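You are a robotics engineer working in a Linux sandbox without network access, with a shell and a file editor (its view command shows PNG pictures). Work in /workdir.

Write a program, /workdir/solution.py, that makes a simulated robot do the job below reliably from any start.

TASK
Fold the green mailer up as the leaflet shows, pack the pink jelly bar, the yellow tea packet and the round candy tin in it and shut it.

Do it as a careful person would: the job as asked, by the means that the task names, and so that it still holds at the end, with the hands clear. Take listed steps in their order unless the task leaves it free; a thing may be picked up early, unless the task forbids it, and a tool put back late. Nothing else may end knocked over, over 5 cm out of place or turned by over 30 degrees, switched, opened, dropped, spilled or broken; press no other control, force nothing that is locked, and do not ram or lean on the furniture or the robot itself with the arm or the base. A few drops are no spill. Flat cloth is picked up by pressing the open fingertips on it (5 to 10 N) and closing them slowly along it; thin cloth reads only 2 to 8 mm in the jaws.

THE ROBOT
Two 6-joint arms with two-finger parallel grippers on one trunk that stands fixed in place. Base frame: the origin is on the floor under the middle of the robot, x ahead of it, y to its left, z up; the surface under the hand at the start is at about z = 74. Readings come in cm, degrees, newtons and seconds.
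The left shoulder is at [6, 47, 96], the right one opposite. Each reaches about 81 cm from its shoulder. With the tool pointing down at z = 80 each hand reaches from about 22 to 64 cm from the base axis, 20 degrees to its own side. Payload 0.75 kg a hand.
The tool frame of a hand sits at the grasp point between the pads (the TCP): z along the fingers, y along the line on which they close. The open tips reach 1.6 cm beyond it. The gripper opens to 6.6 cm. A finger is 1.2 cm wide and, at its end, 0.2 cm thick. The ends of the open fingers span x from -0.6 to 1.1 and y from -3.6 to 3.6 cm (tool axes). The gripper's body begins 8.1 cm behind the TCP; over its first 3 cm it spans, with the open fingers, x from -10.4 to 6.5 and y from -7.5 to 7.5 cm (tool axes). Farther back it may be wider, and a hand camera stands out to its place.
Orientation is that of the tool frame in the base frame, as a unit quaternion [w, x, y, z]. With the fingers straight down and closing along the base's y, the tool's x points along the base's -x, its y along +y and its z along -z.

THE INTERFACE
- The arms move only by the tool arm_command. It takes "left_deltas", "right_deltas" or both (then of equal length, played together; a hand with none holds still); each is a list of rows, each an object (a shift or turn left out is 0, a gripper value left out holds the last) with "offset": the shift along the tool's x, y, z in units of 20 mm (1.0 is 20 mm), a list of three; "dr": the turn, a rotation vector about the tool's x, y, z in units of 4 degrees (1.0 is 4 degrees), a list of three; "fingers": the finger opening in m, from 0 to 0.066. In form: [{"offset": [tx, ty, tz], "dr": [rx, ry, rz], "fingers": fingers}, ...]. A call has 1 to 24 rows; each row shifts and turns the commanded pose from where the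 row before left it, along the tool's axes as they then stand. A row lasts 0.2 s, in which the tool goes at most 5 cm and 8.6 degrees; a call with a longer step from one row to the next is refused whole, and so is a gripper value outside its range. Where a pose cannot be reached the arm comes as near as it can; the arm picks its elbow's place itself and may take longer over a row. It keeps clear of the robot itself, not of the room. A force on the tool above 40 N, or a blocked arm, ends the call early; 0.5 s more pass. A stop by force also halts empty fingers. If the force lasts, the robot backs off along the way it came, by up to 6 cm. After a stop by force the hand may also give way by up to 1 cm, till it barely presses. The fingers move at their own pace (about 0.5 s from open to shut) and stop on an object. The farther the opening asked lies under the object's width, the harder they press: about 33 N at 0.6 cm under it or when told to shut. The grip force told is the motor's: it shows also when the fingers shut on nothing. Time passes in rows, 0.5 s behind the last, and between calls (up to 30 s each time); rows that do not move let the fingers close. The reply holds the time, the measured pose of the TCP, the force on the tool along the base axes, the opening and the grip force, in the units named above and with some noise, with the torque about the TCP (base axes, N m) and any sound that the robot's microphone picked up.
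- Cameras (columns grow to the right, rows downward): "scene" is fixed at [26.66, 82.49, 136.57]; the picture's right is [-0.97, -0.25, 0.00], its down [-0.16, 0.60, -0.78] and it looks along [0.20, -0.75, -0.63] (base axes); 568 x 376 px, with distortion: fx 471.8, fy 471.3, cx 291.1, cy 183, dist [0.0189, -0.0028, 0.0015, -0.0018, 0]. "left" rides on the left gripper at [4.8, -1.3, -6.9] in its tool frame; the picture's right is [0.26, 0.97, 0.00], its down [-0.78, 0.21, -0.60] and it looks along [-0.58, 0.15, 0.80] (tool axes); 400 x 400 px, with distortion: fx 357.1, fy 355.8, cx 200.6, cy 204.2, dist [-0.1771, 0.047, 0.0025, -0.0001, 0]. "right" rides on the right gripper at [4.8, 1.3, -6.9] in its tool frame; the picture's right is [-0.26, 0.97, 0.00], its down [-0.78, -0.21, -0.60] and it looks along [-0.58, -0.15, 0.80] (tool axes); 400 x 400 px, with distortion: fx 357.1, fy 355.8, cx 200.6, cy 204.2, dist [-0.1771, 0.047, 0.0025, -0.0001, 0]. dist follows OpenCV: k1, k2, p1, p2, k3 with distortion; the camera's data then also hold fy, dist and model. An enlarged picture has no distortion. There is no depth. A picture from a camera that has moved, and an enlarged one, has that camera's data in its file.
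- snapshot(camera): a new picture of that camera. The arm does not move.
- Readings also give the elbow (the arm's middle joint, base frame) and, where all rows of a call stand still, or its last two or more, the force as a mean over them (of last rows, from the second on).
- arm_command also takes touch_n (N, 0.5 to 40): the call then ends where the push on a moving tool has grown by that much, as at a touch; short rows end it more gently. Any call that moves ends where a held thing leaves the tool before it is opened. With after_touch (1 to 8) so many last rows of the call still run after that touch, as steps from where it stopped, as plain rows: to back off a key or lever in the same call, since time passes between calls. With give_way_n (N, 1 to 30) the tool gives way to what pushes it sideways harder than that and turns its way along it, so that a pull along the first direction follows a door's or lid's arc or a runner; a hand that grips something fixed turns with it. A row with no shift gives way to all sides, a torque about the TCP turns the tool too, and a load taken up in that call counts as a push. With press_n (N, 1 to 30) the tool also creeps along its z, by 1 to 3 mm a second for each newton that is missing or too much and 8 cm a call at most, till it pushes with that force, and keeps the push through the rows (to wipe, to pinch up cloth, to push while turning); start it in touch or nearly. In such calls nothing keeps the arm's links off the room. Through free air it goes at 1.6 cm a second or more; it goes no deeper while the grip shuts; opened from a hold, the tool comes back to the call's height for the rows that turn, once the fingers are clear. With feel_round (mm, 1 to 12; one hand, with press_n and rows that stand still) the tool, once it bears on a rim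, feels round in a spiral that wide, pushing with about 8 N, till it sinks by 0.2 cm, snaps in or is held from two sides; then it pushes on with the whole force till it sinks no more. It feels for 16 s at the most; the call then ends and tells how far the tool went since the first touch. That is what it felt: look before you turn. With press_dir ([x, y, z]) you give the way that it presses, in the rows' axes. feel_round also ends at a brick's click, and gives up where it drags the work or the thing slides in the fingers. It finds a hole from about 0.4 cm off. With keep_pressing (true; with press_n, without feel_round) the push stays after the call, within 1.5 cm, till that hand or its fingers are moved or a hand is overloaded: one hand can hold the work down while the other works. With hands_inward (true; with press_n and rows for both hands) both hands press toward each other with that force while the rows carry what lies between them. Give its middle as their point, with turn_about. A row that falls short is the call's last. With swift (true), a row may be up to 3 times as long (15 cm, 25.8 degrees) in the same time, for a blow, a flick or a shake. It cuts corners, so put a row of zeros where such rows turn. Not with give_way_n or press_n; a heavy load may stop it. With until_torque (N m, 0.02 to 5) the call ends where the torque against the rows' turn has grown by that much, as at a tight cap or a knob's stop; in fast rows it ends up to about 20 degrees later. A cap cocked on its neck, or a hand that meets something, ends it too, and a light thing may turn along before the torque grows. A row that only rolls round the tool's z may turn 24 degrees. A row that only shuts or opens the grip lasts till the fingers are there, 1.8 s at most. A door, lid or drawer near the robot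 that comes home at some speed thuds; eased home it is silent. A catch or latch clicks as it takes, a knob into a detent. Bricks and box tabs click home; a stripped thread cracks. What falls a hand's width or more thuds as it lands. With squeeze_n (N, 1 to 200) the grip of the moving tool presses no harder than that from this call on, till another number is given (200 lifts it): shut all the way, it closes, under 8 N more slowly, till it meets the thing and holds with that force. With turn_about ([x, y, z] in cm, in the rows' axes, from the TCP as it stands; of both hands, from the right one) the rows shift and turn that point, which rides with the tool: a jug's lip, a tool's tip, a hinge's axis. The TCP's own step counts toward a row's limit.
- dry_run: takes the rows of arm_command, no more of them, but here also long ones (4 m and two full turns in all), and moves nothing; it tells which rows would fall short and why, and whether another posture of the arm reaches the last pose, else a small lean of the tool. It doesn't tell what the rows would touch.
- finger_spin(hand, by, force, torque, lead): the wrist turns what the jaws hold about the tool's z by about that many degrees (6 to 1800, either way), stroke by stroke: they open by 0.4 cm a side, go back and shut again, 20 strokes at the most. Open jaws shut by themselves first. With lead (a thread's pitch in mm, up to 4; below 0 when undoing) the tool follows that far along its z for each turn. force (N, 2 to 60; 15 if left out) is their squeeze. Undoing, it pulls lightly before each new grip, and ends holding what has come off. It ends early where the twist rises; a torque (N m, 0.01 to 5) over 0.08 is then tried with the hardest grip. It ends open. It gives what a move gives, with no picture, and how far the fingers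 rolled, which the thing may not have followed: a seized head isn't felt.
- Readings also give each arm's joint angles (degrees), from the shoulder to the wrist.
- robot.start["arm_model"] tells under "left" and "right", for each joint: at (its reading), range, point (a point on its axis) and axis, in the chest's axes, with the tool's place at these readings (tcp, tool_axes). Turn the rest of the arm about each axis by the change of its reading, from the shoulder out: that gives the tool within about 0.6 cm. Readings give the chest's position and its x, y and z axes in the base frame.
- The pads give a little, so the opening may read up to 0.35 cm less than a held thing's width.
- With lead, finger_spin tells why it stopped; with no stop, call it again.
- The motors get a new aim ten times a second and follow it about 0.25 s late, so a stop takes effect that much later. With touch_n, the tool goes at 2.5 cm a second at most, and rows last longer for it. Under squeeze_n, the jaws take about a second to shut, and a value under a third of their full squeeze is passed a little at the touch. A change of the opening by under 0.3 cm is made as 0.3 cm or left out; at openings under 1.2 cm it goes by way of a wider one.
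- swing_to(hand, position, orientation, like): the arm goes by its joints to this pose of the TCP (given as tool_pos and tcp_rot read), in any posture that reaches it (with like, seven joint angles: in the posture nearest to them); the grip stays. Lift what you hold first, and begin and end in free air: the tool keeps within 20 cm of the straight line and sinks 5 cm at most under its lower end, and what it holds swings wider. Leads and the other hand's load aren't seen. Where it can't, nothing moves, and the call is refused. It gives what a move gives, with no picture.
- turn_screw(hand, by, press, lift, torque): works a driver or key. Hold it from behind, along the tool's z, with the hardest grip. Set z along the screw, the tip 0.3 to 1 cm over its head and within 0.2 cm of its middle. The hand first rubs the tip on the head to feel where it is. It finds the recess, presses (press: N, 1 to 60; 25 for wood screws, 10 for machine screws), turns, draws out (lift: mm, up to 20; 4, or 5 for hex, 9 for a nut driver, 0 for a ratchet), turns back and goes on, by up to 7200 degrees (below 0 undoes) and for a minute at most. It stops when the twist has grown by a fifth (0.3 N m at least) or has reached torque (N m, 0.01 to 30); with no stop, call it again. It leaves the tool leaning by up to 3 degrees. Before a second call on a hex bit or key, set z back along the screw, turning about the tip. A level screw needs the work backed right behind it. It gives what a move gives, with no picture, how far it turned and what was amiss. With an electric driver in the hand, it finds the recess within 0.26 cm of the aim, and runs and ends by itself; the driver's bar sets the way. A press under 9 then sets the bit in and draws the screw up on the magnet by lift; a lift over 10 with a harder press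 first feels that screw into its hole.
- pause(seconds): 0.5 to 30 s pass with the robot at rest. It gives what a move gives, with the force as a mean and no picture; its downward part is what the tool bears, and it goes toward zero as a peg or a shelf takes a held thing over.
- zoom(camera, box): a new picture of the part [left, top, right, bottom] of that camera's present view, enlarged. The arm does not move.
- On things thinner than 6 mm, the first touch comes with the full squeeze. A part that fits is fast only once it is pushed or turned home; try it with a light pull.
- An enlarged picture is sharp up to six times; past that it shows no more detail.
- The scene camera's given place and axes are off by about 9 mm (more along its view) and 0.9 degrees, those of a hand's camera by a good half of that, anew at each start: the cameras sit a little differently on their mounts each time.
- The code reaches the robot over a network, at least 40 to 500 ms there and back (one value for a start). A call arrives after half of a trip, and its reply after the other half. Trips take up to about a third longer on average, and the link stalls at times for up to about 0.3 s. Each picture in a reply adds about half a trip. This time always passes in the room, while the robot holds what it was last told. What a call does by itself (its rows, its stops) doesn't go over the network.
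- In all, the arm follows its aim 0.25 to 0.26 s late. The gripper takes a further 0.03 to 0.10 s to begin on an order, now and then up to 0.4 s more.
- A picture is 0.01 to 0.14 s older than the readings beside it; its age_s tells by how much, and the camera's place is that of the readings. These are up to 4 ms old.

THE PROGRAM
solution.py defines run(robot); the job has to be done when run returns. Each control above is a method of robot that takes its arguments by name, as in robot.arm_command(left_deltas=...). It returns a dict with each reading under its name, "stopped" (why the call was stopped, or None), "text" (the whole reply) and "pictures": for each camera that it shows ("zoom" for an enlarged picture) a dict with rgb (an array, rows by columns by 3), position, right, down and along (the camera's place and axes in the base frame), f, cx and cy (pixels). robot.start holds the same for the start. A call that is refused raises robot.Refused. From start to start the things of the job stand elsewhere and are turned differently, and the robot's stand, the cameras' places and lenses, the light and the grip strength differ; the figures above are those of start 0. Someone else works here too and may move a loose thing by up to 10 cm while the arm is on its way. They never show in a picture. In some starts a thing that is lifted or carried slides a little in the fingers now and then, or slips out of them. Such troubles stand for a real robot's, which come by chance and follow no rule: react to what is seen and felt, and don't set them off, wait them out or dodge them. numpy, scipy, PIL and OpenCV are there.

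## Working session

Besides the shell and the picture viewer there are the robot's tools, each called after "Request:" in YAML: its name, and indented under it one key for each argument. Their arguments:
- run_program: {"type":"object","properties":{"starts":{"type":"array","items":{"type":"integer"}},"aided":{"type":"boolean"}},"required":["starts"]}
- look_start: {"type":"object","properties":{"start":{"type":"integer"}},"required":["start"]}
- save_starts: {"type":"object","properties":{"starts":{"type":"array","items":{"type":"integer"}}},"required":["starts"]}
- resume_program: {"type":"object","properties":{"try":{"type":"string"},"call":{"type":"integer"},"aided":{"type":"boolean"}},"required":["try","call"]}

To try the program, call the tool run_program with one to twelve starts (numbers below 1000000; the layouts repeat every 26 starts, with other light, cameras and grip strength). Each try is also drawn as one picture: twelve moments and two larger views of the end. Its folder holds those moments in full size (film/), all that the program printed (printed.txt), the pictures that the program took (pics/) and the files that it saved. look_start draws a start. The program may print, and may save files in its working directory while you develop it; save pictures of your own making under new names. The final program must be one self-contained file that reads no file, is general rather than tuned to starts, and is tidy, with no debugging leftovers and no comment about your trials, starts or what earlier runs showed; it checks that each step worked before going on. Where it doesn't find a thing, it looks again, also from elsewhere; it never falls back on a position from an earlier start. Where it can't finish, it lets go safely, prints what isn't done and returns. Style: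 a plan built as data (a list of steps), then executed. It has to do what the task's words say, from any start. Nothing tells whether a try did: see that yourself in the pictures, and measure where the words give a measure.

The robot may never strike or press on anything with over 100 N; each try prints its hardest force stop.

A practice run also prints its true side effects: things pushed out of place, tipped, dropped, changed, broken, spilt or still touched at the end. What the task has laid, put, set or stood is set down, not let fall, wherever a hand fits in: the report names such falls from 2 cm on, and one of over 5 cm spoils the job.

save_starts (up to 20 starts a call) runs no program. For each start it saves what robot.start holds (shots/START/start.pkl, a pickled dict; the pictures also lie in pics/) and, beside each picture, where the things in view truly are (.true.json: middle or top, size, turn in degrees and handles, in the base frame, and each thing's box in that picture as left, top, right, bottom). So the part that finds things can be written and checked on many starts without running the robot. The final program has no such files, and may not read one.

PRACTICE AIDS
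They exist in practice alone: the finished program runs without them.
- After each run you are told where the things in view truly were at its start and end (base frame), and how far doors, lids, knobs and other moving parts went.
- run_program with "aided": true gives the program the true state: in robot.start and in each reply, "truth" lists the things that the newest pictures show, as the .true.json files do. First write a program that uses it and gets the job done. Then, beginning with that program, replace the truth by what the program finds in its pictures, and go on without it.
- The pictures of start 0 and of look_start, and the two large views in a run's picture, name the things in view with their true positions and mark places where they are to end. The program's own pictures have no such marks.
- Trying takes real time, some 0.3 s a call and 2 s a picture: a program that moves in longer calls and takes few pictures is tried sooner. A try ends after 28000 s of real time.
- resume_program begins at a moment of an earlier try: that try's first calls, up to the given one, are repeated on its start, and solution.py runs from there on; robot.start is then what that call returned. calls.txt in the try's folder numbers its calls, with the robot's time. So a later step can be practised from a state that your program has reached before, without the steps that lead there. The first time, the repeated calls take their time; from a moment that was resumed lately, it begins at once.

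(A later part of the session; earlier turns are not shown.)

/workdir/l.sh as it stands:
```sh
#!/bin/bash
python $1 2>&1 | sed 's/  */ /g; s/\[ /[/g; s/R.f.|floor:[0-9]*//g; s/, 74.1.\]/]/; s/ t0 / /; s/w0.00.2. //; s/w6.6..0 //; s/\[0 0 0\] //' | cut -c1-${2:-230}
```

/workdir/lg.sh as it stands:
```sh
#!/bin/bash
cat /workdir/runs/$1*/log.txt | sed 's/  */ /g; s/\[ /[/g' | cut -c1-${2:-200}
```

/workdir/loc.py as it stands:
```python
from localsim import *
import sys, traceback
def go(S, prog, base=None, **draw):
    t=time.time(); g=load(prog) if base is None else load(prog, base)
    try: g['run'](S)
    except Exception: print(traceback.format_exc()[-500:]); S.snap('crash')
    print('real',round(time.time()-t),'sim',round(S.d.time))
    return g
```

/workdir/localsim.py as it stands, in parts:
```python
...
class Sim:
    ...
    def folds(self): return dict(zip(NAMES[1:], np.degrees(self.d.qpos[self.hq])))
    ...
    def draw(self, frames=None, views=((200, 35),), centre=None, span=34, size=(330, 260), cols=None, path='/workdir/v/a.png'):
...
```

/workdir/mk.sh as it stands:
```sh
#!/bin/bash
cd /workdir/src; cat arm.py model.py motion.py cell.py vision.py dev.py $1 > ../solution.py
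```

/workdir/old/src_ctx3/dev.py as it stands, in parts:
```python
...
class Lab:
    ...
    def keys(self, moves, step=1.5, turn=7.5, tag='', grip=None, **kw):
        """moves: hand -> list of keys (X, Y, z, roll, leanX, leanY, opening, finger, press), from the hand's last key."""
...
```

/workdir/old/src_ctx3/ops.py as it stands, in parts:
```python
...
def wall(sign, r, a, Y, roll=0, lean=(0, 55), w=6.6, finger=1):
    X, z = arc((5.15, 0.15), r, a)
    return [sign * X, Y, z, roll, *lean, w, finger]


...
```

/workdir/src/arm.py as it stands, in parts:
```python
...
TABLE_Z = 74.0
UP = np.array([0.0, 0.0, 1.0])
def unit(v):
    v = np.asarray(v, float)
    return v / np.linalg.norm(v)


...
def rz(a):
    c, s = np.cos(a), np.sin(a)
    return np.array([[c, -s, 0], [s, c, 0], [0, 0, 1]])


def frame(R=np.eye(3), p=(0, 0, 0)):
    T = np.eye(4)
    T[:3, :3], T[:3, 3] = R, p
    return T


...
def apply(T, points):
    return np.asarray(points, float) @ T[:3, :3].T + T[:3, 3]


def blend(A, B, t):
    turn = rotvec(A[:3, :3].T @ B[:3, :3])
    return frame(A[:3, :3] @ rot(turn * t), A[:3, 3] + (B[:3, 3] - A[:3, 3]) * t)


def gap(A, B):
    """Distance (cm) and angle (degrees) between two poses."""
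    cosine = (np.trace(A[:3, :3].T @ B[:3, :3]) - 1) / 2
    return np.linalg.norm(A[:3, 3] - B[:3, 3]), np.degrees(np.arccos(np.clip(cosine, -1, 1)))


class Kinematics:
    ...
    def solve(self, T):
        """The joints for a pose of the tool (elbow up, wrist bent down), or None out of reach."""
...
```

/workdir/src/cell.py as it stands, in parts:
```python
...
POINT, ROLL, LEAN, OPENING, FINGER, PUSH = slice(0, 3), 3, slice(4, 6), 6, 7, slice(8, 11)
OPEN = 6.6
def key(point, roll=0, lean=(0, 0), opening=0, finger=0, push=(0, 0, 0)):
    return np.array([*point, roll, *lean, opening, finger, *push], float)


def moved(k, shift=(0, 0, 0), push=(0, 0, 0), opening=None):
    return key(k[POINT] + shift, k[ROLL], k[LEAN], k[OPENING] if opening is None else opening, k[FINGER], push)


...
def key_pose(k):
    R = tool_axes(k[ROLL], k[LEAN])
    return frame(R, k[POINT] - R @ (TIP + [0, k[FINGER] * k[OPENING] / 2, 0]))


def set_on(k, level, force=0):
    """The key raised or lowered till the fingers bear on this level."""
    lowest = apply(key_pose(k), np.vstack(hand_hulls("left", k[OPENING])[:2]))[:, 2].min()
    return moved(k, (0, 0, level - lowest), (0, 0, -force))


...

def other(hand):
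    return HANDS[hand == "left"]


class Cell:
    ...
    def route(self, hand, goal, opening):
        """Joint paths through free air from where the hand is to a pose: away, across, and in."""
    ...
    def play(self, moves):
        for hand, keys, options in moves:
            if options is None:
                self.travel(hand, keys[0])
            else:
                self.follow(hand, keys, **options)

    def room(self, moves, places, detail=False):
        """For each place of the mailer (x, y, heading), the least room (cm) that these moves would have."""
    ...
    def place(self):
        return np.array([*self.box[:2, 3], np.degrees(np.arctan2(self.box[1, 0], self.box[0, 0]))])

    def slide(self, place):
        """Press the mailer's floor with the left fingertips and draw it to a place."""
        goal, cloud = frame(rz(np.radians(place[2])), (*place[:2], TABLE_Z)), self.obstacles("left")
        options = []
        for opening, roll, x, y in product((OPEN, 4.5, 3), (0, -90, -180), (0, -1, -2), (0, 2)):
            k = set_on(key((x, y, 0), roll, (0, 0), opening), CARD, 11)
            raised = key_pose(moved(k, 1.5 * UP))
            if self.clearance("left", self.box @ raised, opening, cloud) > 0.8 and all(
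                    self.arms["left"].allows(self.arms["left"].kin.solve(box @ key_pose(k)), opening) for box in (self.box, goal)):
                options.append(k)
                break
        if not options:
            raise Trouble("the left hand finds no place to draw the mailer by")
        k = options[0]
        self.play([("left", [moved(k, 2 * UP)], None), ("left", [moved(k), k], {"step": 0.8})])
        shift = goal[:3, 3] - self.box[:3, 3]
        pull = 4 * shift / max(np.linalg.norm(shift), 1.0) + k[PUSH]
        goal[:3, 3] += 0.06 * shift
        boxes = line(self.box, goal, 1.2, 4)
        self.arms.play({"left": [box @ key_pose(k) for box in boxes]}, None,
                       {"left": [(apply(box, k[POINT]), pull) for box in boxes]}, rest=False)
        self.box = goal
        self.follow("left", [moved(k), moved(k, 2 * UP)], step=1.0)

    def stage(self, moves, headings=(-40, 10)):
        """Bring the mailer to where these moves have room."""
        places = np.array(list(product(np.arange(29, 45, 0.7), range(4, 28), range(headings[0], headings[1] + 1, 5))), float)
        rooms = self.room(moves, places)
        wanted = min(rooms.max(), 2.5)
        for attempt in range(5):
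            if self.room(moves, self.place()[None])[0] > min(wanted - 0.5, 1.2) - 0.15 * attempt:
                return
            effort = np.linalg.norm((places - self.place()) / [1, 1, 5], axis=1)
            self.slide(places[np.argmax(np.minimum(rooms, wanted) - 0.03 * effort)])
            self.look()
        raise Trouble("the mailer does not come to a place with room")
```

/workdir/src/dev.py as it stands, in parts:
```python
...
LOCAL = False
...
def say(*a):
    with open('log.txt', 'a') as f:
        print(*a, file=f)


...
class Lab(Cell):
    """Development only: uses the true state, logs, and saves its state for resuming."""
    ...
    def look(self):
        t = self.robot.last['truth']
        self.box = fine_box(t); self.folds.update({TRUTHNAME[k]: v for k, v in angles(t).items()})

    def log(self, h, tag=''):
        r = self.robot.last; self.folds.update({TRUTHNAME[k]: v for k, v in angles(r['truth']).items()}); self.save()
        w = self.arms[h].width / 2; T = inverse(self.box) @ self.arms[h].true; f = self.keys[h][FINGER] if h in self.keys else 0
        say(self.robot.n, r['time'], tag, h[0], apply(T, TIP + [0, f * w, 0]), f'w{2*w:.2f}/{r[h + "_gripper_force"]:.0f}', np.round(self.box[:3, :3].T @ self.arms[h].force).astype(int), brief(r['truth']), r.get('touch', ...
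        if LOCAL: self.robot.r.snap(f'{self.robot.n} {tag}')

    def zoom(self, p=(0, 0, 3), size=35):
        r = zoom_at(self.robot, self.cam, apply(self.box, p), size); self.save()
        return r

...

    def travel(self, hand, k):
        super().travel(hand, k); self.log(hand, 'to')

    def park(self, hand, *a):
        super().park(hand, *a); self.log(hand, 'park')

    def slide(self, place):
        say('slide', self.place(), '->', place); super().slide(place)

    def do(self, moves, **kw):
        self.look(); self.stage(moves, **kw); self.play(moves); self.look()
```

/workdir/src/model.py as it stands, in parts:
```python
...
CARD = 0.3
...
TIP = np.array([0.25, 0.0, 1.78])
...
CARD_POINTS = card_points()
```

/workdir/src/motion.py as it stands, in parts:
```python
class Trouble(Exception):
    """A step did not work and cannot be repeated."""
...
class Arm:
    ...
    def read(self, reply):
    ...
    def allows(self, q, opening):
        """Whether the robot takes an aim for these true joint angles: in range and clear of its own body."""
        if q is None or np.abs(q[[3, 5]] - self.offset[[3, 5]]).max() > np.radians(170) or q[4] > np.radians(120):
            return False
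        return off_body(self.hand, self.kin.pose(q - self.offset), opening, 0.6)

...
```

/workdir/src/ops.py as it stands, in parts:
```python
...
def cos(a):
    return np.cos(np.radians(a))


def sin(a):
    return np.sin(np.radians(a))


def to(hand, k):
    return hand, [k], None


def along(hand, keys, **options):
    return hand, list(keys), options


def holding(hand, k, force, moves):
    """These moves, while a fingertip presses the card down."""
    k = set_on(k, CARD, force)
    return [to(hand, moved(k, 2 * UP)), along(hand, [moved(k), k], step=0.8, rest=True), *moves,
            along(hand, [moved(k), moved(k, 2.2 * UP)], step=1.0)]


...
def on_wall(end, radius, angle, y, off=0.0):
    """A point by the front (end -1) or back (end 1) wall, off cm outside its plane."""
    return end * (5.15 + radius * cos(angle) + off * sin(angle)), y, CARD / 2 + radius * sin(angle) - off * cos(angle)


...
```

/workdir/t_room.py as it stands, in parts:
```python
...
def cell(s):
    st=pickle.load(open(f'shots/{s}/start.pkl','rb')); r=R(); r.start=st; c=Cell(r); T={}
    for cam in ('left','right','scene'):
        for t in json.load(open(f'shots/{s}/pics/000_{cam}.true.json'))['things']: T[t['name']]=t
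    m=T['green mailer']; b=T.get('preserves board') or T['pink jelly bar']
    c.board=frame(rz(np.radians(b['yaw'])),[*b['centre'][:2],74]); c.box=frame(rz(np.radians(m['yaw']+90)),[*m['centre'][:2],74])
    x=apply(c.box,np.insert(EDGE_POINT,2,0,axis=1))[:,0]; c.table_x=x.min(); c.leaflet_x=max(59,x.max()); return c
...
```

```bash
cd /workdir
python - <<'E'
s=open('src/cell.py').read()
old=s[s.index("        shift = goal[:3, 3] - self.box[:3, 3]\n"):s.index("        self.box = goal\n")]
new='''        shift = goal[:3, 3] - self.box[:3, 3]
        stops = [self.box[:3, 3], goal[:3, 3] + 0.08 * shift]
        lacking = gap(self.box, goal)[1] / 1.0 - np.linalg.norm(shift)
        strokes = int(np.ceil(lacking / 16)) if lacking > 2 else 0
        for _ in range(strokes):
            stops[1:1] = [stops[0] + [0, max(lacking / strokes / 2, 4), 0], stops[0]]
        points = np.vstack([np.linspace(a, b, int(np.linalg.norm(b - a) / 1.3) + 2)[1:] for a, b in zip(stops, stops[1:])])
        steps = np.diff(np.vstack([stops[0], points]), axis=0)
        boxes = [frame(blend(self.box, goal, (n + 1) / len(points))[:3, :3], point) for n, point in enumerate(points)]
        self.arms.play({"left": [box @ key_pose(k) for box in boxes]}, None,
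                       {"left": [(apply(box, k[POINT]), 4 * unit(step) + k[PUSH]) for box, step in zip(boxes, steps)]}, rest=False)
        goal = boxes[-1]
'''
s=s.replace(old,new)
open('src/cell.py','w').write(s)
E
cat > src/x_10.py <<'E'
def front_key(angle, out=0.0, push=0, down=0, y=-4, drift=0.3):
    radial = np.array([-cos(angle), 0, sin(angle)])
    k = set_on(key((-5.15 + drift * min(angle / 30, 1), y, 0), 90, (-3, -28), OPEN, 1), 0)
    return moved(k, (5.9 + out) * radial, -radial * push - UP * down)


def crease_front():
    def at(radius, angle, back, opening):
        return key(on_wall(-1, radius, angle, -4), 90, (back, -30), opening, 1)

    return [to('right', at(7, 12, -3, OPEN)),
            along('right', [at(5.4, 14, -3, OPEN), at(4.6, 32, -8, OPEN), at(4.2, 55, -10, OPEN), at(4.2, 90, -8, 5)], step=1.2),
            *[along('right', [at(4.4, a, -6, 3.5) for a in angles_], step=1.2) for angles_ in ((104, 119, 134, 149), (157, 164), (168, 173))],
            along('right', [at(4.7, 130, -6, 3.5), at(5.2, 95, -6, 3.5), at(8, 80, -6, 3.5)], step=2)]


def run(robot):
    c = Lab(robot, 6)
    c.leaflet_x = 62
    at = front_key
    H = key((3, -2, 0), 0, (15, 32))
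    M = holding('left', H, 17, [along('right', [at(a, 0.8) for a in (0, 30, 65)])] + crease_front())
    for _ in range(4):
        if np.abs((c.place() - (34.5, 20, 2)) / (0.7, 1.5, 4)).max() < 1: break
        c.slide((34.5, 20, 2)); c.look()
    say(c.place(), {k: round(v[0], 1) for k, v in c.room(M, c.place()[None], True).items()})
    c.play(M[:2]); c.look()
    for F, D, top in ((5, 3, 15), (7, 3, 15), (7, 1, 15), (7, 5, 15), (7, 3, 65)):
        if LOCAL and top < 20: continue
        c.look()
        say('trial', F, D)
        c.play([to('right', moved(at(0, 0.8), 1.3 * UP)),
                along('right', [at(0, 0.8, 0, D), at(0, 0, 2, D), at(0, 0, F, D), at(0, 0, F, D)], step=0.5),
                along('right', [at(a, 0, F) for a in range(0, 16, 5)])])
        if top > 15:
            c.play([along('right', [at(a, 0, F) for a in range(20, 36, 5)]), along('right', [at(a, 0, F) for a in range(40, top + 1, 5)])])
        c.play([along('right', [at(top, 1.2), at(max(top - 25, 15), 2)])])
        if c.folds['front'] > 18: break
    else: return
    c.play(M[-1:])
    c.look()
    c.play(holding('left', key((3.7, 3, 0), 0, (15, 32)), 15, crease_front()))
    c.zoom()
E
cat > t_l1.py <<'E'
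from loc import *
S=Sim(6,pose=(34.5,20,2),folds={'front':65}); go(S,'ops x_10')
S.draw(S.frames[2:][:16],views=((200,25),),centre=(-3,0,7),span=44,cols=4)
E
./l.sh t_l1.py 300
```

```text
[34.5 20. 2. ] {'card-body': np.float64(6.5), 'card-leaflet': np.float64(2.5), 'card-board': np.float64(16.6), 'edge': np.float64(11.5), 'left-reach': np.float64(12.5), 'left-body': np.float64(15.0), 'left-leaflet': np.float64(12.2), 'left-board': np.float64(32.5), 'left-edge': np.float64(18.6), 'ri
3 7.5 to l [3.33 -2.17 2.74] [34.5, 20.0] -88.0 fw=30 
4 10.1 play l [3.09 -1.96 0.48] [0 0 19] [34.5, 20.0] -88.0 fw=30 L.f0|floor:8 L.f1|floor:12 
trial 7 3
Traceback (most recent call last):
 File "/workdir/loc.py", line 5, in go
 try: g['run'](S)
 ~~~~~~~~^^^
 File "prog", line 1026, in run
 File "prog", line 574, in play
 File "prog", line 901, in travel
 File "prog", line 553, in travel
 File "prog", line 514, in route
Trouble: the right hand does not reach

real 2 sim 10
```

```bash
cd /workdir && sed -i 's/(34.5, 20, 2)/(33.3, 21, 14)/g; s/y=-4, drift/y=-6.3, drift/; s/key((3, -2, 0), 0, (15, 32))/key((3, -4.5, 0), 0, (12, 32))/; s/round(v\[0\], 1)/round(float(v[0]), 1)/; s/on_wall(-1, radius, angle, -4)/on_wall(-1, radius, angle, -5)/; s/leaflet_x = 62/leaflet_x = 59/' src/x_10.py && sed -i 's/(34.5,20,2)/(33.3,21,14)/' t_l1.py && ./l.sh t_l1.py 400
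```

```text
[33.29 21. 14. ] {'card-body': 3.8, 'card-leaflet': 0.4, 'card-board': 18.2, 'edge': 10.3, 'left-reach': 14.8, 'left-body': 13.5, 'left-leaflet': 11.7, 'left-board': 32.9, 'left-edge': 18.3, 'right-reach': -0.6, 'right-body': 0.5, 'right-leaflet': 18.1, 'right-board': 21.9}
3 7.7 to l [3.28 -4.77 2.74] [33.29, 21.0] -76.0 fw=30 
4 10.3 play l [3.08 -4.48 0.45] [0 0 19] [33.29, 21.0] -76.0 fw=30 L.f0|floor:8 L.f1|floor:12 
trial 7 3
5 15.4 to r [-12.02 -6.51 1.32] [33.29, 21.0] -76.0 fw=30 L.f0|floor:8 L.f1|floor:11 
6 17.6 play r [-9.26 -6.87 0.52] w6.61/1 [-1 0 1] [33.29, 21.0] -76.0 fw=37 L.f0|floor:9 L.f1|floor:12 R.f0|front:2 R.f0|table:15 R.f1|front:12 
7 19.2 play r [-8.97 -6.87 1.75] [-1 0 0] [33.29, 21.0] -76.0 fw=44 L.f0|floor:8 L.f1|floor:12 R.f0|front:4 
8 20.8 play r [-8.53 -7.08 2.96] w6.61/1 [-1 1 -1] [33.29, 21.0] -76.0 fw=52 L.f0|floor:8 L.f1|floor:11 R.f0|front:2 
9 22.8 play r [-7.34 -7.22 3.99] w6.62/1 [-2 1 -1] [33.29, 21.0] -76.0 fw=67 L.f0|floor:8 L.f1|floor:11 R.f0|front:2 
10 24.7 play r [-10.87 -6.26 5.44] [33.29, 21.0] -76.0 fw=30 L.f0|floor:8 L.f1|floor:12 R.f0|front:2 
11 26.7 play l [3.04 -4.48 2.73] [33.29, 21.0] -76.0 fw=30 L.f0|floor:8 L.f1|floor:12 
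12 29.1 to l [3.7 3. 2.55] [33.29, 21.0] -76.0 fw=30 
13 31.7 play l [3.56 3.15 0.48] [0 1 16] [33.29, 21.0] -76.0 fw=30 L.f0|floor:6 L.f1|floor:10 
14 33.9 to r [-12. -5. 1.6] [33.29, 21.0] -76.0 fw=30 L.f0|floor:6 L.f1|floor:10 
15 36.6 play r [-6.09 -4.68 4.14] w5.02/1 [-3 1 0] [33.3, 21.0] -76.0 fw=79 L.f0|floor:7 L.f1|floor:10 R.f0|front:3 flap|leaflet 
16 38.2 play r [-2.04 -4.6 2.68] w3.52/1 [-3 0 2] [33.3, 21.0] -76.0 fw=146 L.f0|floor:6 L.f1|floor:10 R.f0|front:3 flap|leaflet 
17 39.4 play r [-1.68 -4.49 2.23] w3.54/2 [-4 -3 6] [33.3, 21.0] -75.9 fw=155 lfe=-4 rfe=-4 L.f0|floor:6 L.f1|floor:10 R.f0|front:8 floor|lfront ear:12 floor|rfront ear:12 lfront ear|louter:4 rfront ear|router:4 
18 40.6 play r [-1.58 -4.38 2.15] w3.54/2 [-6 -5 9] [33.31, 21.01] -75.9 fw=156 lfe=-6 rfe=-6 L.f0|floor:7 L.f1|floor:10 R.f0|front:12 flap|leaflet floor|lfront ear:23 floor|rfront ear:23 lfront ear|louter:5 rfront ear|router:5 
19 42.6 play r [-6.5 -4.96 8.11] w3.50/0 [33.31, 21.01] -75.9 fw=86 L.f0|floor:7 L.f1|floor:11 R.f0|front:14 flap|leaflet floor|lfront ear:32 floor|rfront ear:32 lfront ear|louter:6 rfront ear|router:6 
20 44.7 play l [3.73 3.02 2.75] [33.31, 21.01] -75.9 fw=86 L.f0|floor:6 L.f1|floor:10 
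real 9 sim 45
```

```bash
cd /workdir && sed -i 's/(back, -30), opening/(back, -36), opening/; s/(33.3, 21, 14)/(33.5, 20, 14)/g' src/x_10.py && ./mk.sh "ops.py x_10.py"
```

```text
(no output)
```

Request:
run_program:
  starts: [6]
  aided: true

```text
start 6: the program crashed; ended at 49 s after 20 calls; force stops 0; side effects: gift is still touched; picture: runs/027_start6/film.png
truly, at the start (base frame, cm): green mailer middle [32.1, 3.1, 74.1], turned -98.0 degrees; pink jelly bar middle [38.9, -23.8, 75.8], turned -78.0 degrees; green mailer inside top [32.5, 3.0, 74.3], turned -98.0 degrees; yellow tea packet middle [46.3, -22.3, 75.8], turned -78.0 degrees; round candy tin middle [30.6, -25.5, 75.8], turned -78.0 degrees; preserves board middle [38.3, -24.0, 74.4], turned -78.0 degrees; green mailer back wall middle [40.1, 2.0, 74.1], turned to -0.0 degrees (shut 90.0, open 0.0); green mailer left back ear middle [41.3, 12.1, 74.1], turned to 0.0 degrees (shut 90.0, open 0.0); green mailer front wall middle [24.2, 4.2, 74.1], turned to -0.0 degrees (shut 90.0, open 0.0); green mailer left outer wall middle [33.6, 14.2, 74.1], turned to -0.0 degrees (shut 90.0, open 0.0); green mailer right inner wall middle [29.7, -14.4, 74.1], turned to -0.0 degrees (shut 90.0, open 0.0); green mailer right back ear middle [38.5, -8.1, 74.1], turned to 0.0 degrees (shut 90.0, open 0.0); green mailer right outer wall middle [30.6, -8.1, 74.1], turned to -0.0 degrees (shut 90.0, open 0.0); green mailer lid middle [47.9, 0.9, 74.1], turned to -0.0 degrees (shut 90.0, open 0.0); green mailer left wall top middle [34.1, 17.4, 74.1], turned to -0.0 degrees (shut 90.0, open 0.0); green mailer left front ear middle [25.7, 14.3, 74.1], turned to -0.0 degrees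 (shut 90.0, open 0.0)
truly, at the end (base frame, cm): green mailer middle [33.7, 20.5, 74.1], turned -86.0 degrees; pink jelly bar middle [38.9, -23.8, 75.8], turned -78.0 degrees; green mailer inside top [34.1, 20.5, 74.3], turned -86.0 degrees; yellow tea packet middle [46.3, -22.3, 75.8], turned -78.0 degrees; round candy tin middle [30.6, -25.5, 75.8], turned -78.0 degrees; green mailer back wall middle [41.7, 21.0, 74.1], turned to 0.1 degrees (shut 90.0, open 0.0); green mailer right back ear middle [42.2, 10.8, 74.2], turned to 0.4 degrees (shut 90.0, open 0.0); green mailer right outer wall middle [34.4, 9.3, 74.2], turned to 0.3 degrees (shut 90.0, open 0.0); green mailer right wall top middle [34.6, 6.1, 74.2], turned to -0.1 degrees (shut 90.0, open 0.0); green mailer front wall middle [25.7, 20.0, 74.2], turned to 0.3 degrees (shut 90.0, open 0.0); green mailer lid middle [49.6, 21.5, 74.2], turned to -0.0 degrees (shut 90.0, open 0.0); green mailer right lid wing middle [50.2, 12.2, 74.2], turned to 0.2 degrees (shut 90.0, open 0.0); green mailer right front ear middle [26.4, 9.8, 74.2], turned to 0.0 degrees (shut 90.0, open 0.0); green mailer left back ear middle [40.9, 31.2, 74.2], turned to 0.1 degrees (shut 90.0, open 0.0); green mailer right inner wall middle [34.8, 2.9, 74.2], turned to -0.0 degrees (shut 90.0, open 0.0); green mailer left outer wall middle [32.9, 31.7, 74.2], turned to 0.1 degrees (shut 90.0, open 0.0)
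truly, parts that move: green mailer back wall turns from 90 (shut) to 0 (open) degrees: -0 at the start, -0 to 0.1 on the way, 0.1 at the end; green mailer left back ear turns from 90 (shut) to 0 (open) degrees: 0 at the start, 0 to 0.1 on the way, 0.1 at the end; green mailer front wall turns from 90 (shut) to 0 (open) degrees: -0 at the start, -0 to 0.3 on the way, 0.3 at the end; green mailer left outer wall turns from 90 (shut) to 0 (open) degrees: -0 at the start, -0 to 0.1 on the way, 0.1 at the end; green mailer right inner wall turns from 90 (shut) to 0 (open) degrees: -0 at the start, -0 to -0 on the way, -0 at the end; green mailer right back ear turns from 90 (shut) to 0 (open) degrees: 0 at the start, 0 to 0.4 on the way, 0.4 at the end; green mailer right outer wall turns from 90 (shut) to 0 (open) degrees: -0 at the start, -0 to 0.3 on the way, 0.3 at the end; green mailer lid turns from 90 (shut) to 0 (open) degrees: -0 at the start, -0 to -0 on the way, -0 at the end
Traceback (most recent call last):
  File "solution.py", line 1026, in run
    c.play([to('right', moved(at(0, 0.8), 1.3 * UP)),
    ~~~~~~^^^^^^^^^^^^^^^^^^^^^^^^^^^^^^^^^^^^^^^^^^^
  File "solution.py", line 574, in play
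    self.travel(hand, keys[0])
    ~~~~~~~~~~~^^^^^^^^^^^^^^^
  File "solution.py", line 901, in travel
    super().travel(hand, k); self.log(hand, 'to')
    ~~~~~~~~~~~~~~^^^^^^^^^
  File "solution.py", line 553, in travel
    path, openings = self.route(hand, self.box @ key_pose(k), k[OPENING])
                     ~~~~~~~~~~^^^^^^^^^^^^^^^^^^^^^^^^^^^^^^^^^^^^^^^^^^
  File "solution.py", line 514, in route
    raise Trouble(f"the {hand} hand does not reach")
<run_path>.Trouble: the right hand does not reach
```

```bash
cd /workdir && ./lg.sh 027 200 | grep -v ' to '
```

```text
slide [32.1 3.08 -7.66] -> (33.5, 20, 14)
4 7.0 play l [-0.16 0.03 0.32] w6.59/0 [8 -9 19] [32.1, 3.1, 74.1] -98.0 t0 
6 14.1 slide l [-0.1 -0.03 2.03] w6.59/0 [1 -1 -10] [34.7, 20.4, 74.2] -101.0 t0 
slide [34.65 20.38 -10.69] -> (33.5, 20, 14)
8 18.4 play l [-0.06 0.07 0.29] w6.59/0 [1 0 16] [34.7, 20.4, 74.1] -101.0 t0 
10 25.1 slide l [0.01 0.17 1.99] w6.59/0 [-2 1 -10] [34.1, 20.5, 74.2] -93.0 t0 
slide [34.12 20.45 -3.55] -> (33.5, 20, 14)
12 29.2 play l [-0. 0.21 0.3 ] w6.59/0 [2 -1 18] [34.1, 20.5, 74.1] -93.0 t0 
14 34.8 slide l [-0.01 0.17 1.84] w6.59/0 [0 2 -10] [33.6, 20.1, 74.2] -89.0 t0 
slide [33.65 20.12 1.05] -> (33.5, 20, 14)
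16 38.8 play l [-0. 0.02 0.29] w6.57/0 [2 -3 21] [33.6, 20.1, 74.1] -89.0 t0 
18 43.2 slide l [0.17 0.17 2.04] w6.59/0 [0 -2 -9] [33.7, 20.5, 74.2] -86.0 t0 
[33.65 20.5 3.66] {'card-body': 4.7, 'card-leaflet': 0.2, 'card-board': 17.3, 'edge': 10.6, 'left-reach': 13.2, 'left-body': 13.8, 'left-leaflet': 10.8, 'left-board': 31.1, 'left-edge': 17.9, 'right-r
20 48.8 play l [3.04 -4.27 0.38] w0.00/26 [-3 -3 19] [33.7, 20.5, 74.1] -86.0 t0 
trial 5 3
```

```bash
cd /workdir
python - <<'E'
s=open('src/cell.py').read()
a=s.index("    def slide(self, place):"); b=s.index("    def stage(self")
new='''    def slide(self, place):
        """Press the flat blank with a fingertip of each hand and draw it to a place."""
        start = self.place()
        places = np.linspace(start, place, int(np.linalg.norm((place - start) / [1.2, 1.2, 4])) + 2)
        for step in places[1:-1]:
            x = apply(standing((0, 0, step[2])), np.vstack(list(CARD_POINTS.values())))[:, 0]
            step[0] = min(max(step[0], 17.5 - x.min()), self.leaflet_x + 0.3 - x.max())
        paths = {}
        for hand, side, lean in (("left", 1, 10), ("right", -1, 30)):
            arm = self.arms[hand]
            for x, y in ((0, 11), (3, 11), (8, 10), (0, 17), (15, 6)):
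                k = set_on(key((0, 0, 0), 0, (5, side * lean)), CARD)
                points = np.array([apply(standing(step), (x, side * y, 0)) for step in places])
                points += 0.07 * (points - points[0])
                poses = [frame(p=point) @ key_pose(k) for point in points]
                if points[:, 0].min() > self.table_x + 1.5 and all(arm.allows(arm.kin.solve(pose), 0) for pose in poses):
                    paths[hand] = poses, points
                    break
            else:
                raise Trouble(f"the {hand} hand finds no place to draw the mailer by")
        for hand, (poses, _) in paths.items():
            self.reach(hand, frame(p=2 * UP) @ poses[0], 0)
        rows, pushes = {}, {}
        for hand, (poses, points) in paths.items():
            pulls = [3.5 * unit(step + 1e-6) - 11 * UP for step in np.diff(points, axis=0)]
            rows[hand] = [frame(p=UP) @ poses[0], *[poses[0]] * 4, *poses[1:], *[poses[-1]] * 4, frame(p=2 * UP) @ poses[-1]]
            pushes[hand] = list(zip([points[0]] * 5 + list(points[1:]) + [points[-1]] * 5,
                                    [-down * UP for down in (0, 0, 6, 11, 11)] + pulls + [pulls[-1]] * 2 + [-6 * UP, 0, 0]))
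        self.arms.play(rows, None, pushes, rest=False)
        self.box = standing(place)

'''
s=s[:a]+new+s[b:]
s=s.replace('''    def travel(self, hand, k):
        path, openings = self.route(hand, self.box @ key_pose(k), k[OPENING])
        self.keys[hand] = k
        self.arms.play({hand: path}, {hand: openings}, free=True)

    def park(self, hand, opening=OPEN):
        path, openings = self.route(hand, self.HOME[hand], opening)
        self.arms.play({hand: path}, {hand: openings}, free=True)
''','''    def reach(self, hand, pose, opening):
        path, openings = self.route(hand, pose, opening)
        self.arms.play({hand: path}, {hand: openings}, free=True)

    def travel(self, hand, k):
        self.reach(hand, self.box @ key_pose(k), k[OPENING])
        self.keys[hand] = k

    def park(self, hand, opening=OPEN):
        self.reach(hand, self.HOME[hand], opening)
''')
s=s.replace('''def other(hand):''','''def standing(place):
    """The mailer's frame for a place on the table (x, y, heading)."""
    return frame(rz(np.radians(place[2])), (*place[:2], TABLE_Z))


def other(hand):''')
open('src/cell.py','w').write(s)
s=open('src/dev.py').read()
s=s.replace("super().slide(place)","super().slide(np.array(place, float)); self.log('left', 'slid')")
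open('src/dev.py','w').write(s)
s=open('src/x_10.py').read()
s=s.replace("    say(c.place(), {k: round(float(v[0]), 1) for k, v in c.room(M, c.place()[None], True).items()})","    say(c.place(), {k: round(float(v[0]), 1) for k, v in c.room(M, c.place()[None], True).items() if v[0] < 3})\n    c.travel('right', moved(at(0, 0.8), 1.3 * UP))")
open('src/x_10.py','w').write(s)
E
cat > t_l1.py <<'E'
from loc import *
S=Sim(6,folds={}); go(S,'ops x_10')
E
./l.sh t_l1.py 250 | head -12; ./mk.sh "ops.py x_10.py"
```

```text
slide [32.1 3.1 -8. ] -> (33.5, 20, 14)
6 18.2 slid l [0.05 12.09 2.39] [33.17, 18.47] -85.6 L.f0|louter:15 L.f1|louter:17 R.f0|router:22 R.f1|router:16 flap|leaflet:8 
slide [33.17 18.47 4.43] -> (33.5, 20, 14)
9 25.8 slid l [-0.1 11.05 2.39] [33.05, 19.15] -83.5 L.f0|louter:8 L.f1|louter:14 R.f0|router:24 R.f1|router:20 flap|leaflet:3 
slide [33.05 19.15 6.53] -> (33.5, 20, 14)
12 33.3 slid l [0.12 10.85 2.47] [33.03, 19.38] -82.3 L.f0|louter:9 L.f1|louter:11 R.f0|router:17 R.f1|router:6 flap|leaflet:3 
slide [33.03 19.38 7.68] -> (33.5, 20, 14)
15 40.6 slid l [-0.05 10.99 2.39] [33.01, 19.57] -81.4 L.f0|louter:9 L.f1|louter:17 R.f0|router:18 R.f1|router:14 flap|leaflet:3 
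[33.01 19.57 8.57] {'card-leaflet': 0.7, 'right-reach': 1.9, 'right-body': -0.6}
Traceback (most recent call last):
 File "/workdir/loc.py", line 5, in go
 try: g['run'](S)
```

```bash
cd /workdir && python - <<'E'
s=open('src/cell.py').read()
a=s.index("        rows, pushes = {}, {}\n        for hand, (poses, points) in paths.items():"); b=s.index("        self.box = standing(place)")
new='''        hands = list(paths)

        def go(rows, forces):
            self.arms.play(rows, None, {hand: [(apply(pose, TIP), force) for pose, force in zip(rows[hand], forces[hand])]
                                        for hand in hands}, rest=False)

        go({hand: [frame(p=UP) @ paths[hand][0][0]] + [paths[hand][0][0]] * 4 for hand in hands},
           {hand: np.outer((0, 0, 5, 9, 9), -UP) for hand in hands})
        rows = {hand: paths[hand][0][1:] for hand in hands}
        pulls = {hand: [4 * unit(step + 1e-6) - 9 * UP for step in np.diff(paths[hand][1], axis=0)] for hand in hands}
        for _ in range(3):
            go(rows, pulls)
            misses = {hand: (apply(paths[hand][0][-1], TIP) - apply(self.arms[hand].true, TIP)) * [1, 1, 0] for hand in hands}
            if max(map(np.linalg.norm, misses.values())) < 0.4:
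                break
            rows = {hand: [frame(p=misses[hand]) @ rows[hand][-1]] * 3 for hand in hands}
            pulls = {hand: pulls[hand][-1:] * 3 for hand in hands}
        go({hand: [frame(p=up * UP) @ self.arms[hand].true for up in (0, 0, 1, 2)] for hand in hands},
           {hand: np.outer((6, 0, 0, 0), -UP) for hand in hands})
'''
s=s[:a]+new+s[b:]
s=s.replace("points += 0.07 * (points - points[0])","points += 0.03 * (points - points[0])")
open('src/cell.py','w').write(s)
E
sed -i 's/(33.5, 20, 14)/(33.0, 20, 17)/g' src/x_10.py; ./l.sh t_l1.py 250 | head -12; ./mk.sh "ops.py x_10.py"
```

```text
slide [32.1 3.1 -8. ] -> (33.0, 20, 17)
7 18.8 slid l [0.02 11.51 2.35] [32.97, 18.62] -80.0 L.f0|louter:4 L.f1|louter:5 R.f0|router:6 R.f1|router:2 
slide [32.97 18.62 10.02] -> (33.0, 20, 17)
12 27.7 slid l [-0.02 11.09 2.36] [32.97, 19.58] -76.2 L.f0|louter:4 L.f1|louter:5 R.f0|router:6 R.f1|router:3 
[32.97 19.58 13.84] {'card-body': 2.9, 'card-leaflet': 0.7, 'right-reach': 1.2, 'right-body': 0.4}
13 32.5 to r [-11.89 -6.35 1.52] [32.97, 19.58] -76.2 
14 35.3 to l [3. -4.49 2.52] [32.97, 19.58] -76.2 
15 38.0 play l [2.93 -4.39 0.45] [0 1 18] [32.98, 19.58] -76.2 L.f0|floor:8 L.f1|floor:12 
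trial 7 3
16 40.2 to r [-11.89 -6.32 1.55] [32.98, 19.58] -76.2 L.f0|floor:7 L.f1|floor:11 
17 42.4 play r [-10.74 -6.52 0.35] w6.66/3 [-6 0 0] [32.98, 19.57] -76.1 L.f0|floor:7 L.f1|floor:11 R.f0|front:6 R.f0|table:21 flap|leaflet:2 
18 44.0 play r [-10.63 -6.53 1.44] w6.65/3 [-6 0 -1] [32.99, 19.57] -76.1 fw=11 L.f0|floor:7 L.f1|floor:11 R.f0|front:7 flap|leaflet 
```

```bash
cd /workdir && ls && wc -l src/*.py && cat mk.sh lg.sh l.sh
```

```text
devlib.py
l.sh
lg.sh
loc.py
localsim.py
mk.sh
mont.py
old
pics
rect.py
runs
shots
solution.py
src
start0
t_cal.py
t_cal2.py
t_l1.py
t_l2.py
t_lay.py
t_room.py
t_top.py
v
  119 src/arm.py
  245 src/cell.py
  136 src/dev.py
   52 src/ident.py
    5 src/kin0.py
  147 src/model.py
  167 src/motion.py
   84 src/ops.py
  116 src/vision.py
   43 src/x_1.py
   44 src/x_10.py
   42 src/x_2.py
   38 src/x_3.py
   43 src/x_4.py
   22 src/x_5.py
   16 src/x_6.py
   10 src/x_7.py
   25 src/x_8.py
   14 src/x_9.py
   44 src/x_cal.py
 1412 total
#!/bin/bash
cd /workdir/src; cat arm.py model.py motion.py cell.py vision.py dev.py $1 > ../solution.py
#!/bin/bash
cat /workdir/runs/$1*/log.txt | sed 's/  */ /g; s/\[ /[/g' | cut -c1-${2:-200}
#!/bin/bash
python $1 2>&1 | sed 's/  */ /g; s/\[ /[/g; s/R.f.|floor:[0-9]*//g; s/, 74.1.\]/]/; s/ t0 / /; s/w0.00.2. //; s/w6.6..0 //; s/\[0 0 0\] //' | cut -c1-${2:-230}
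```

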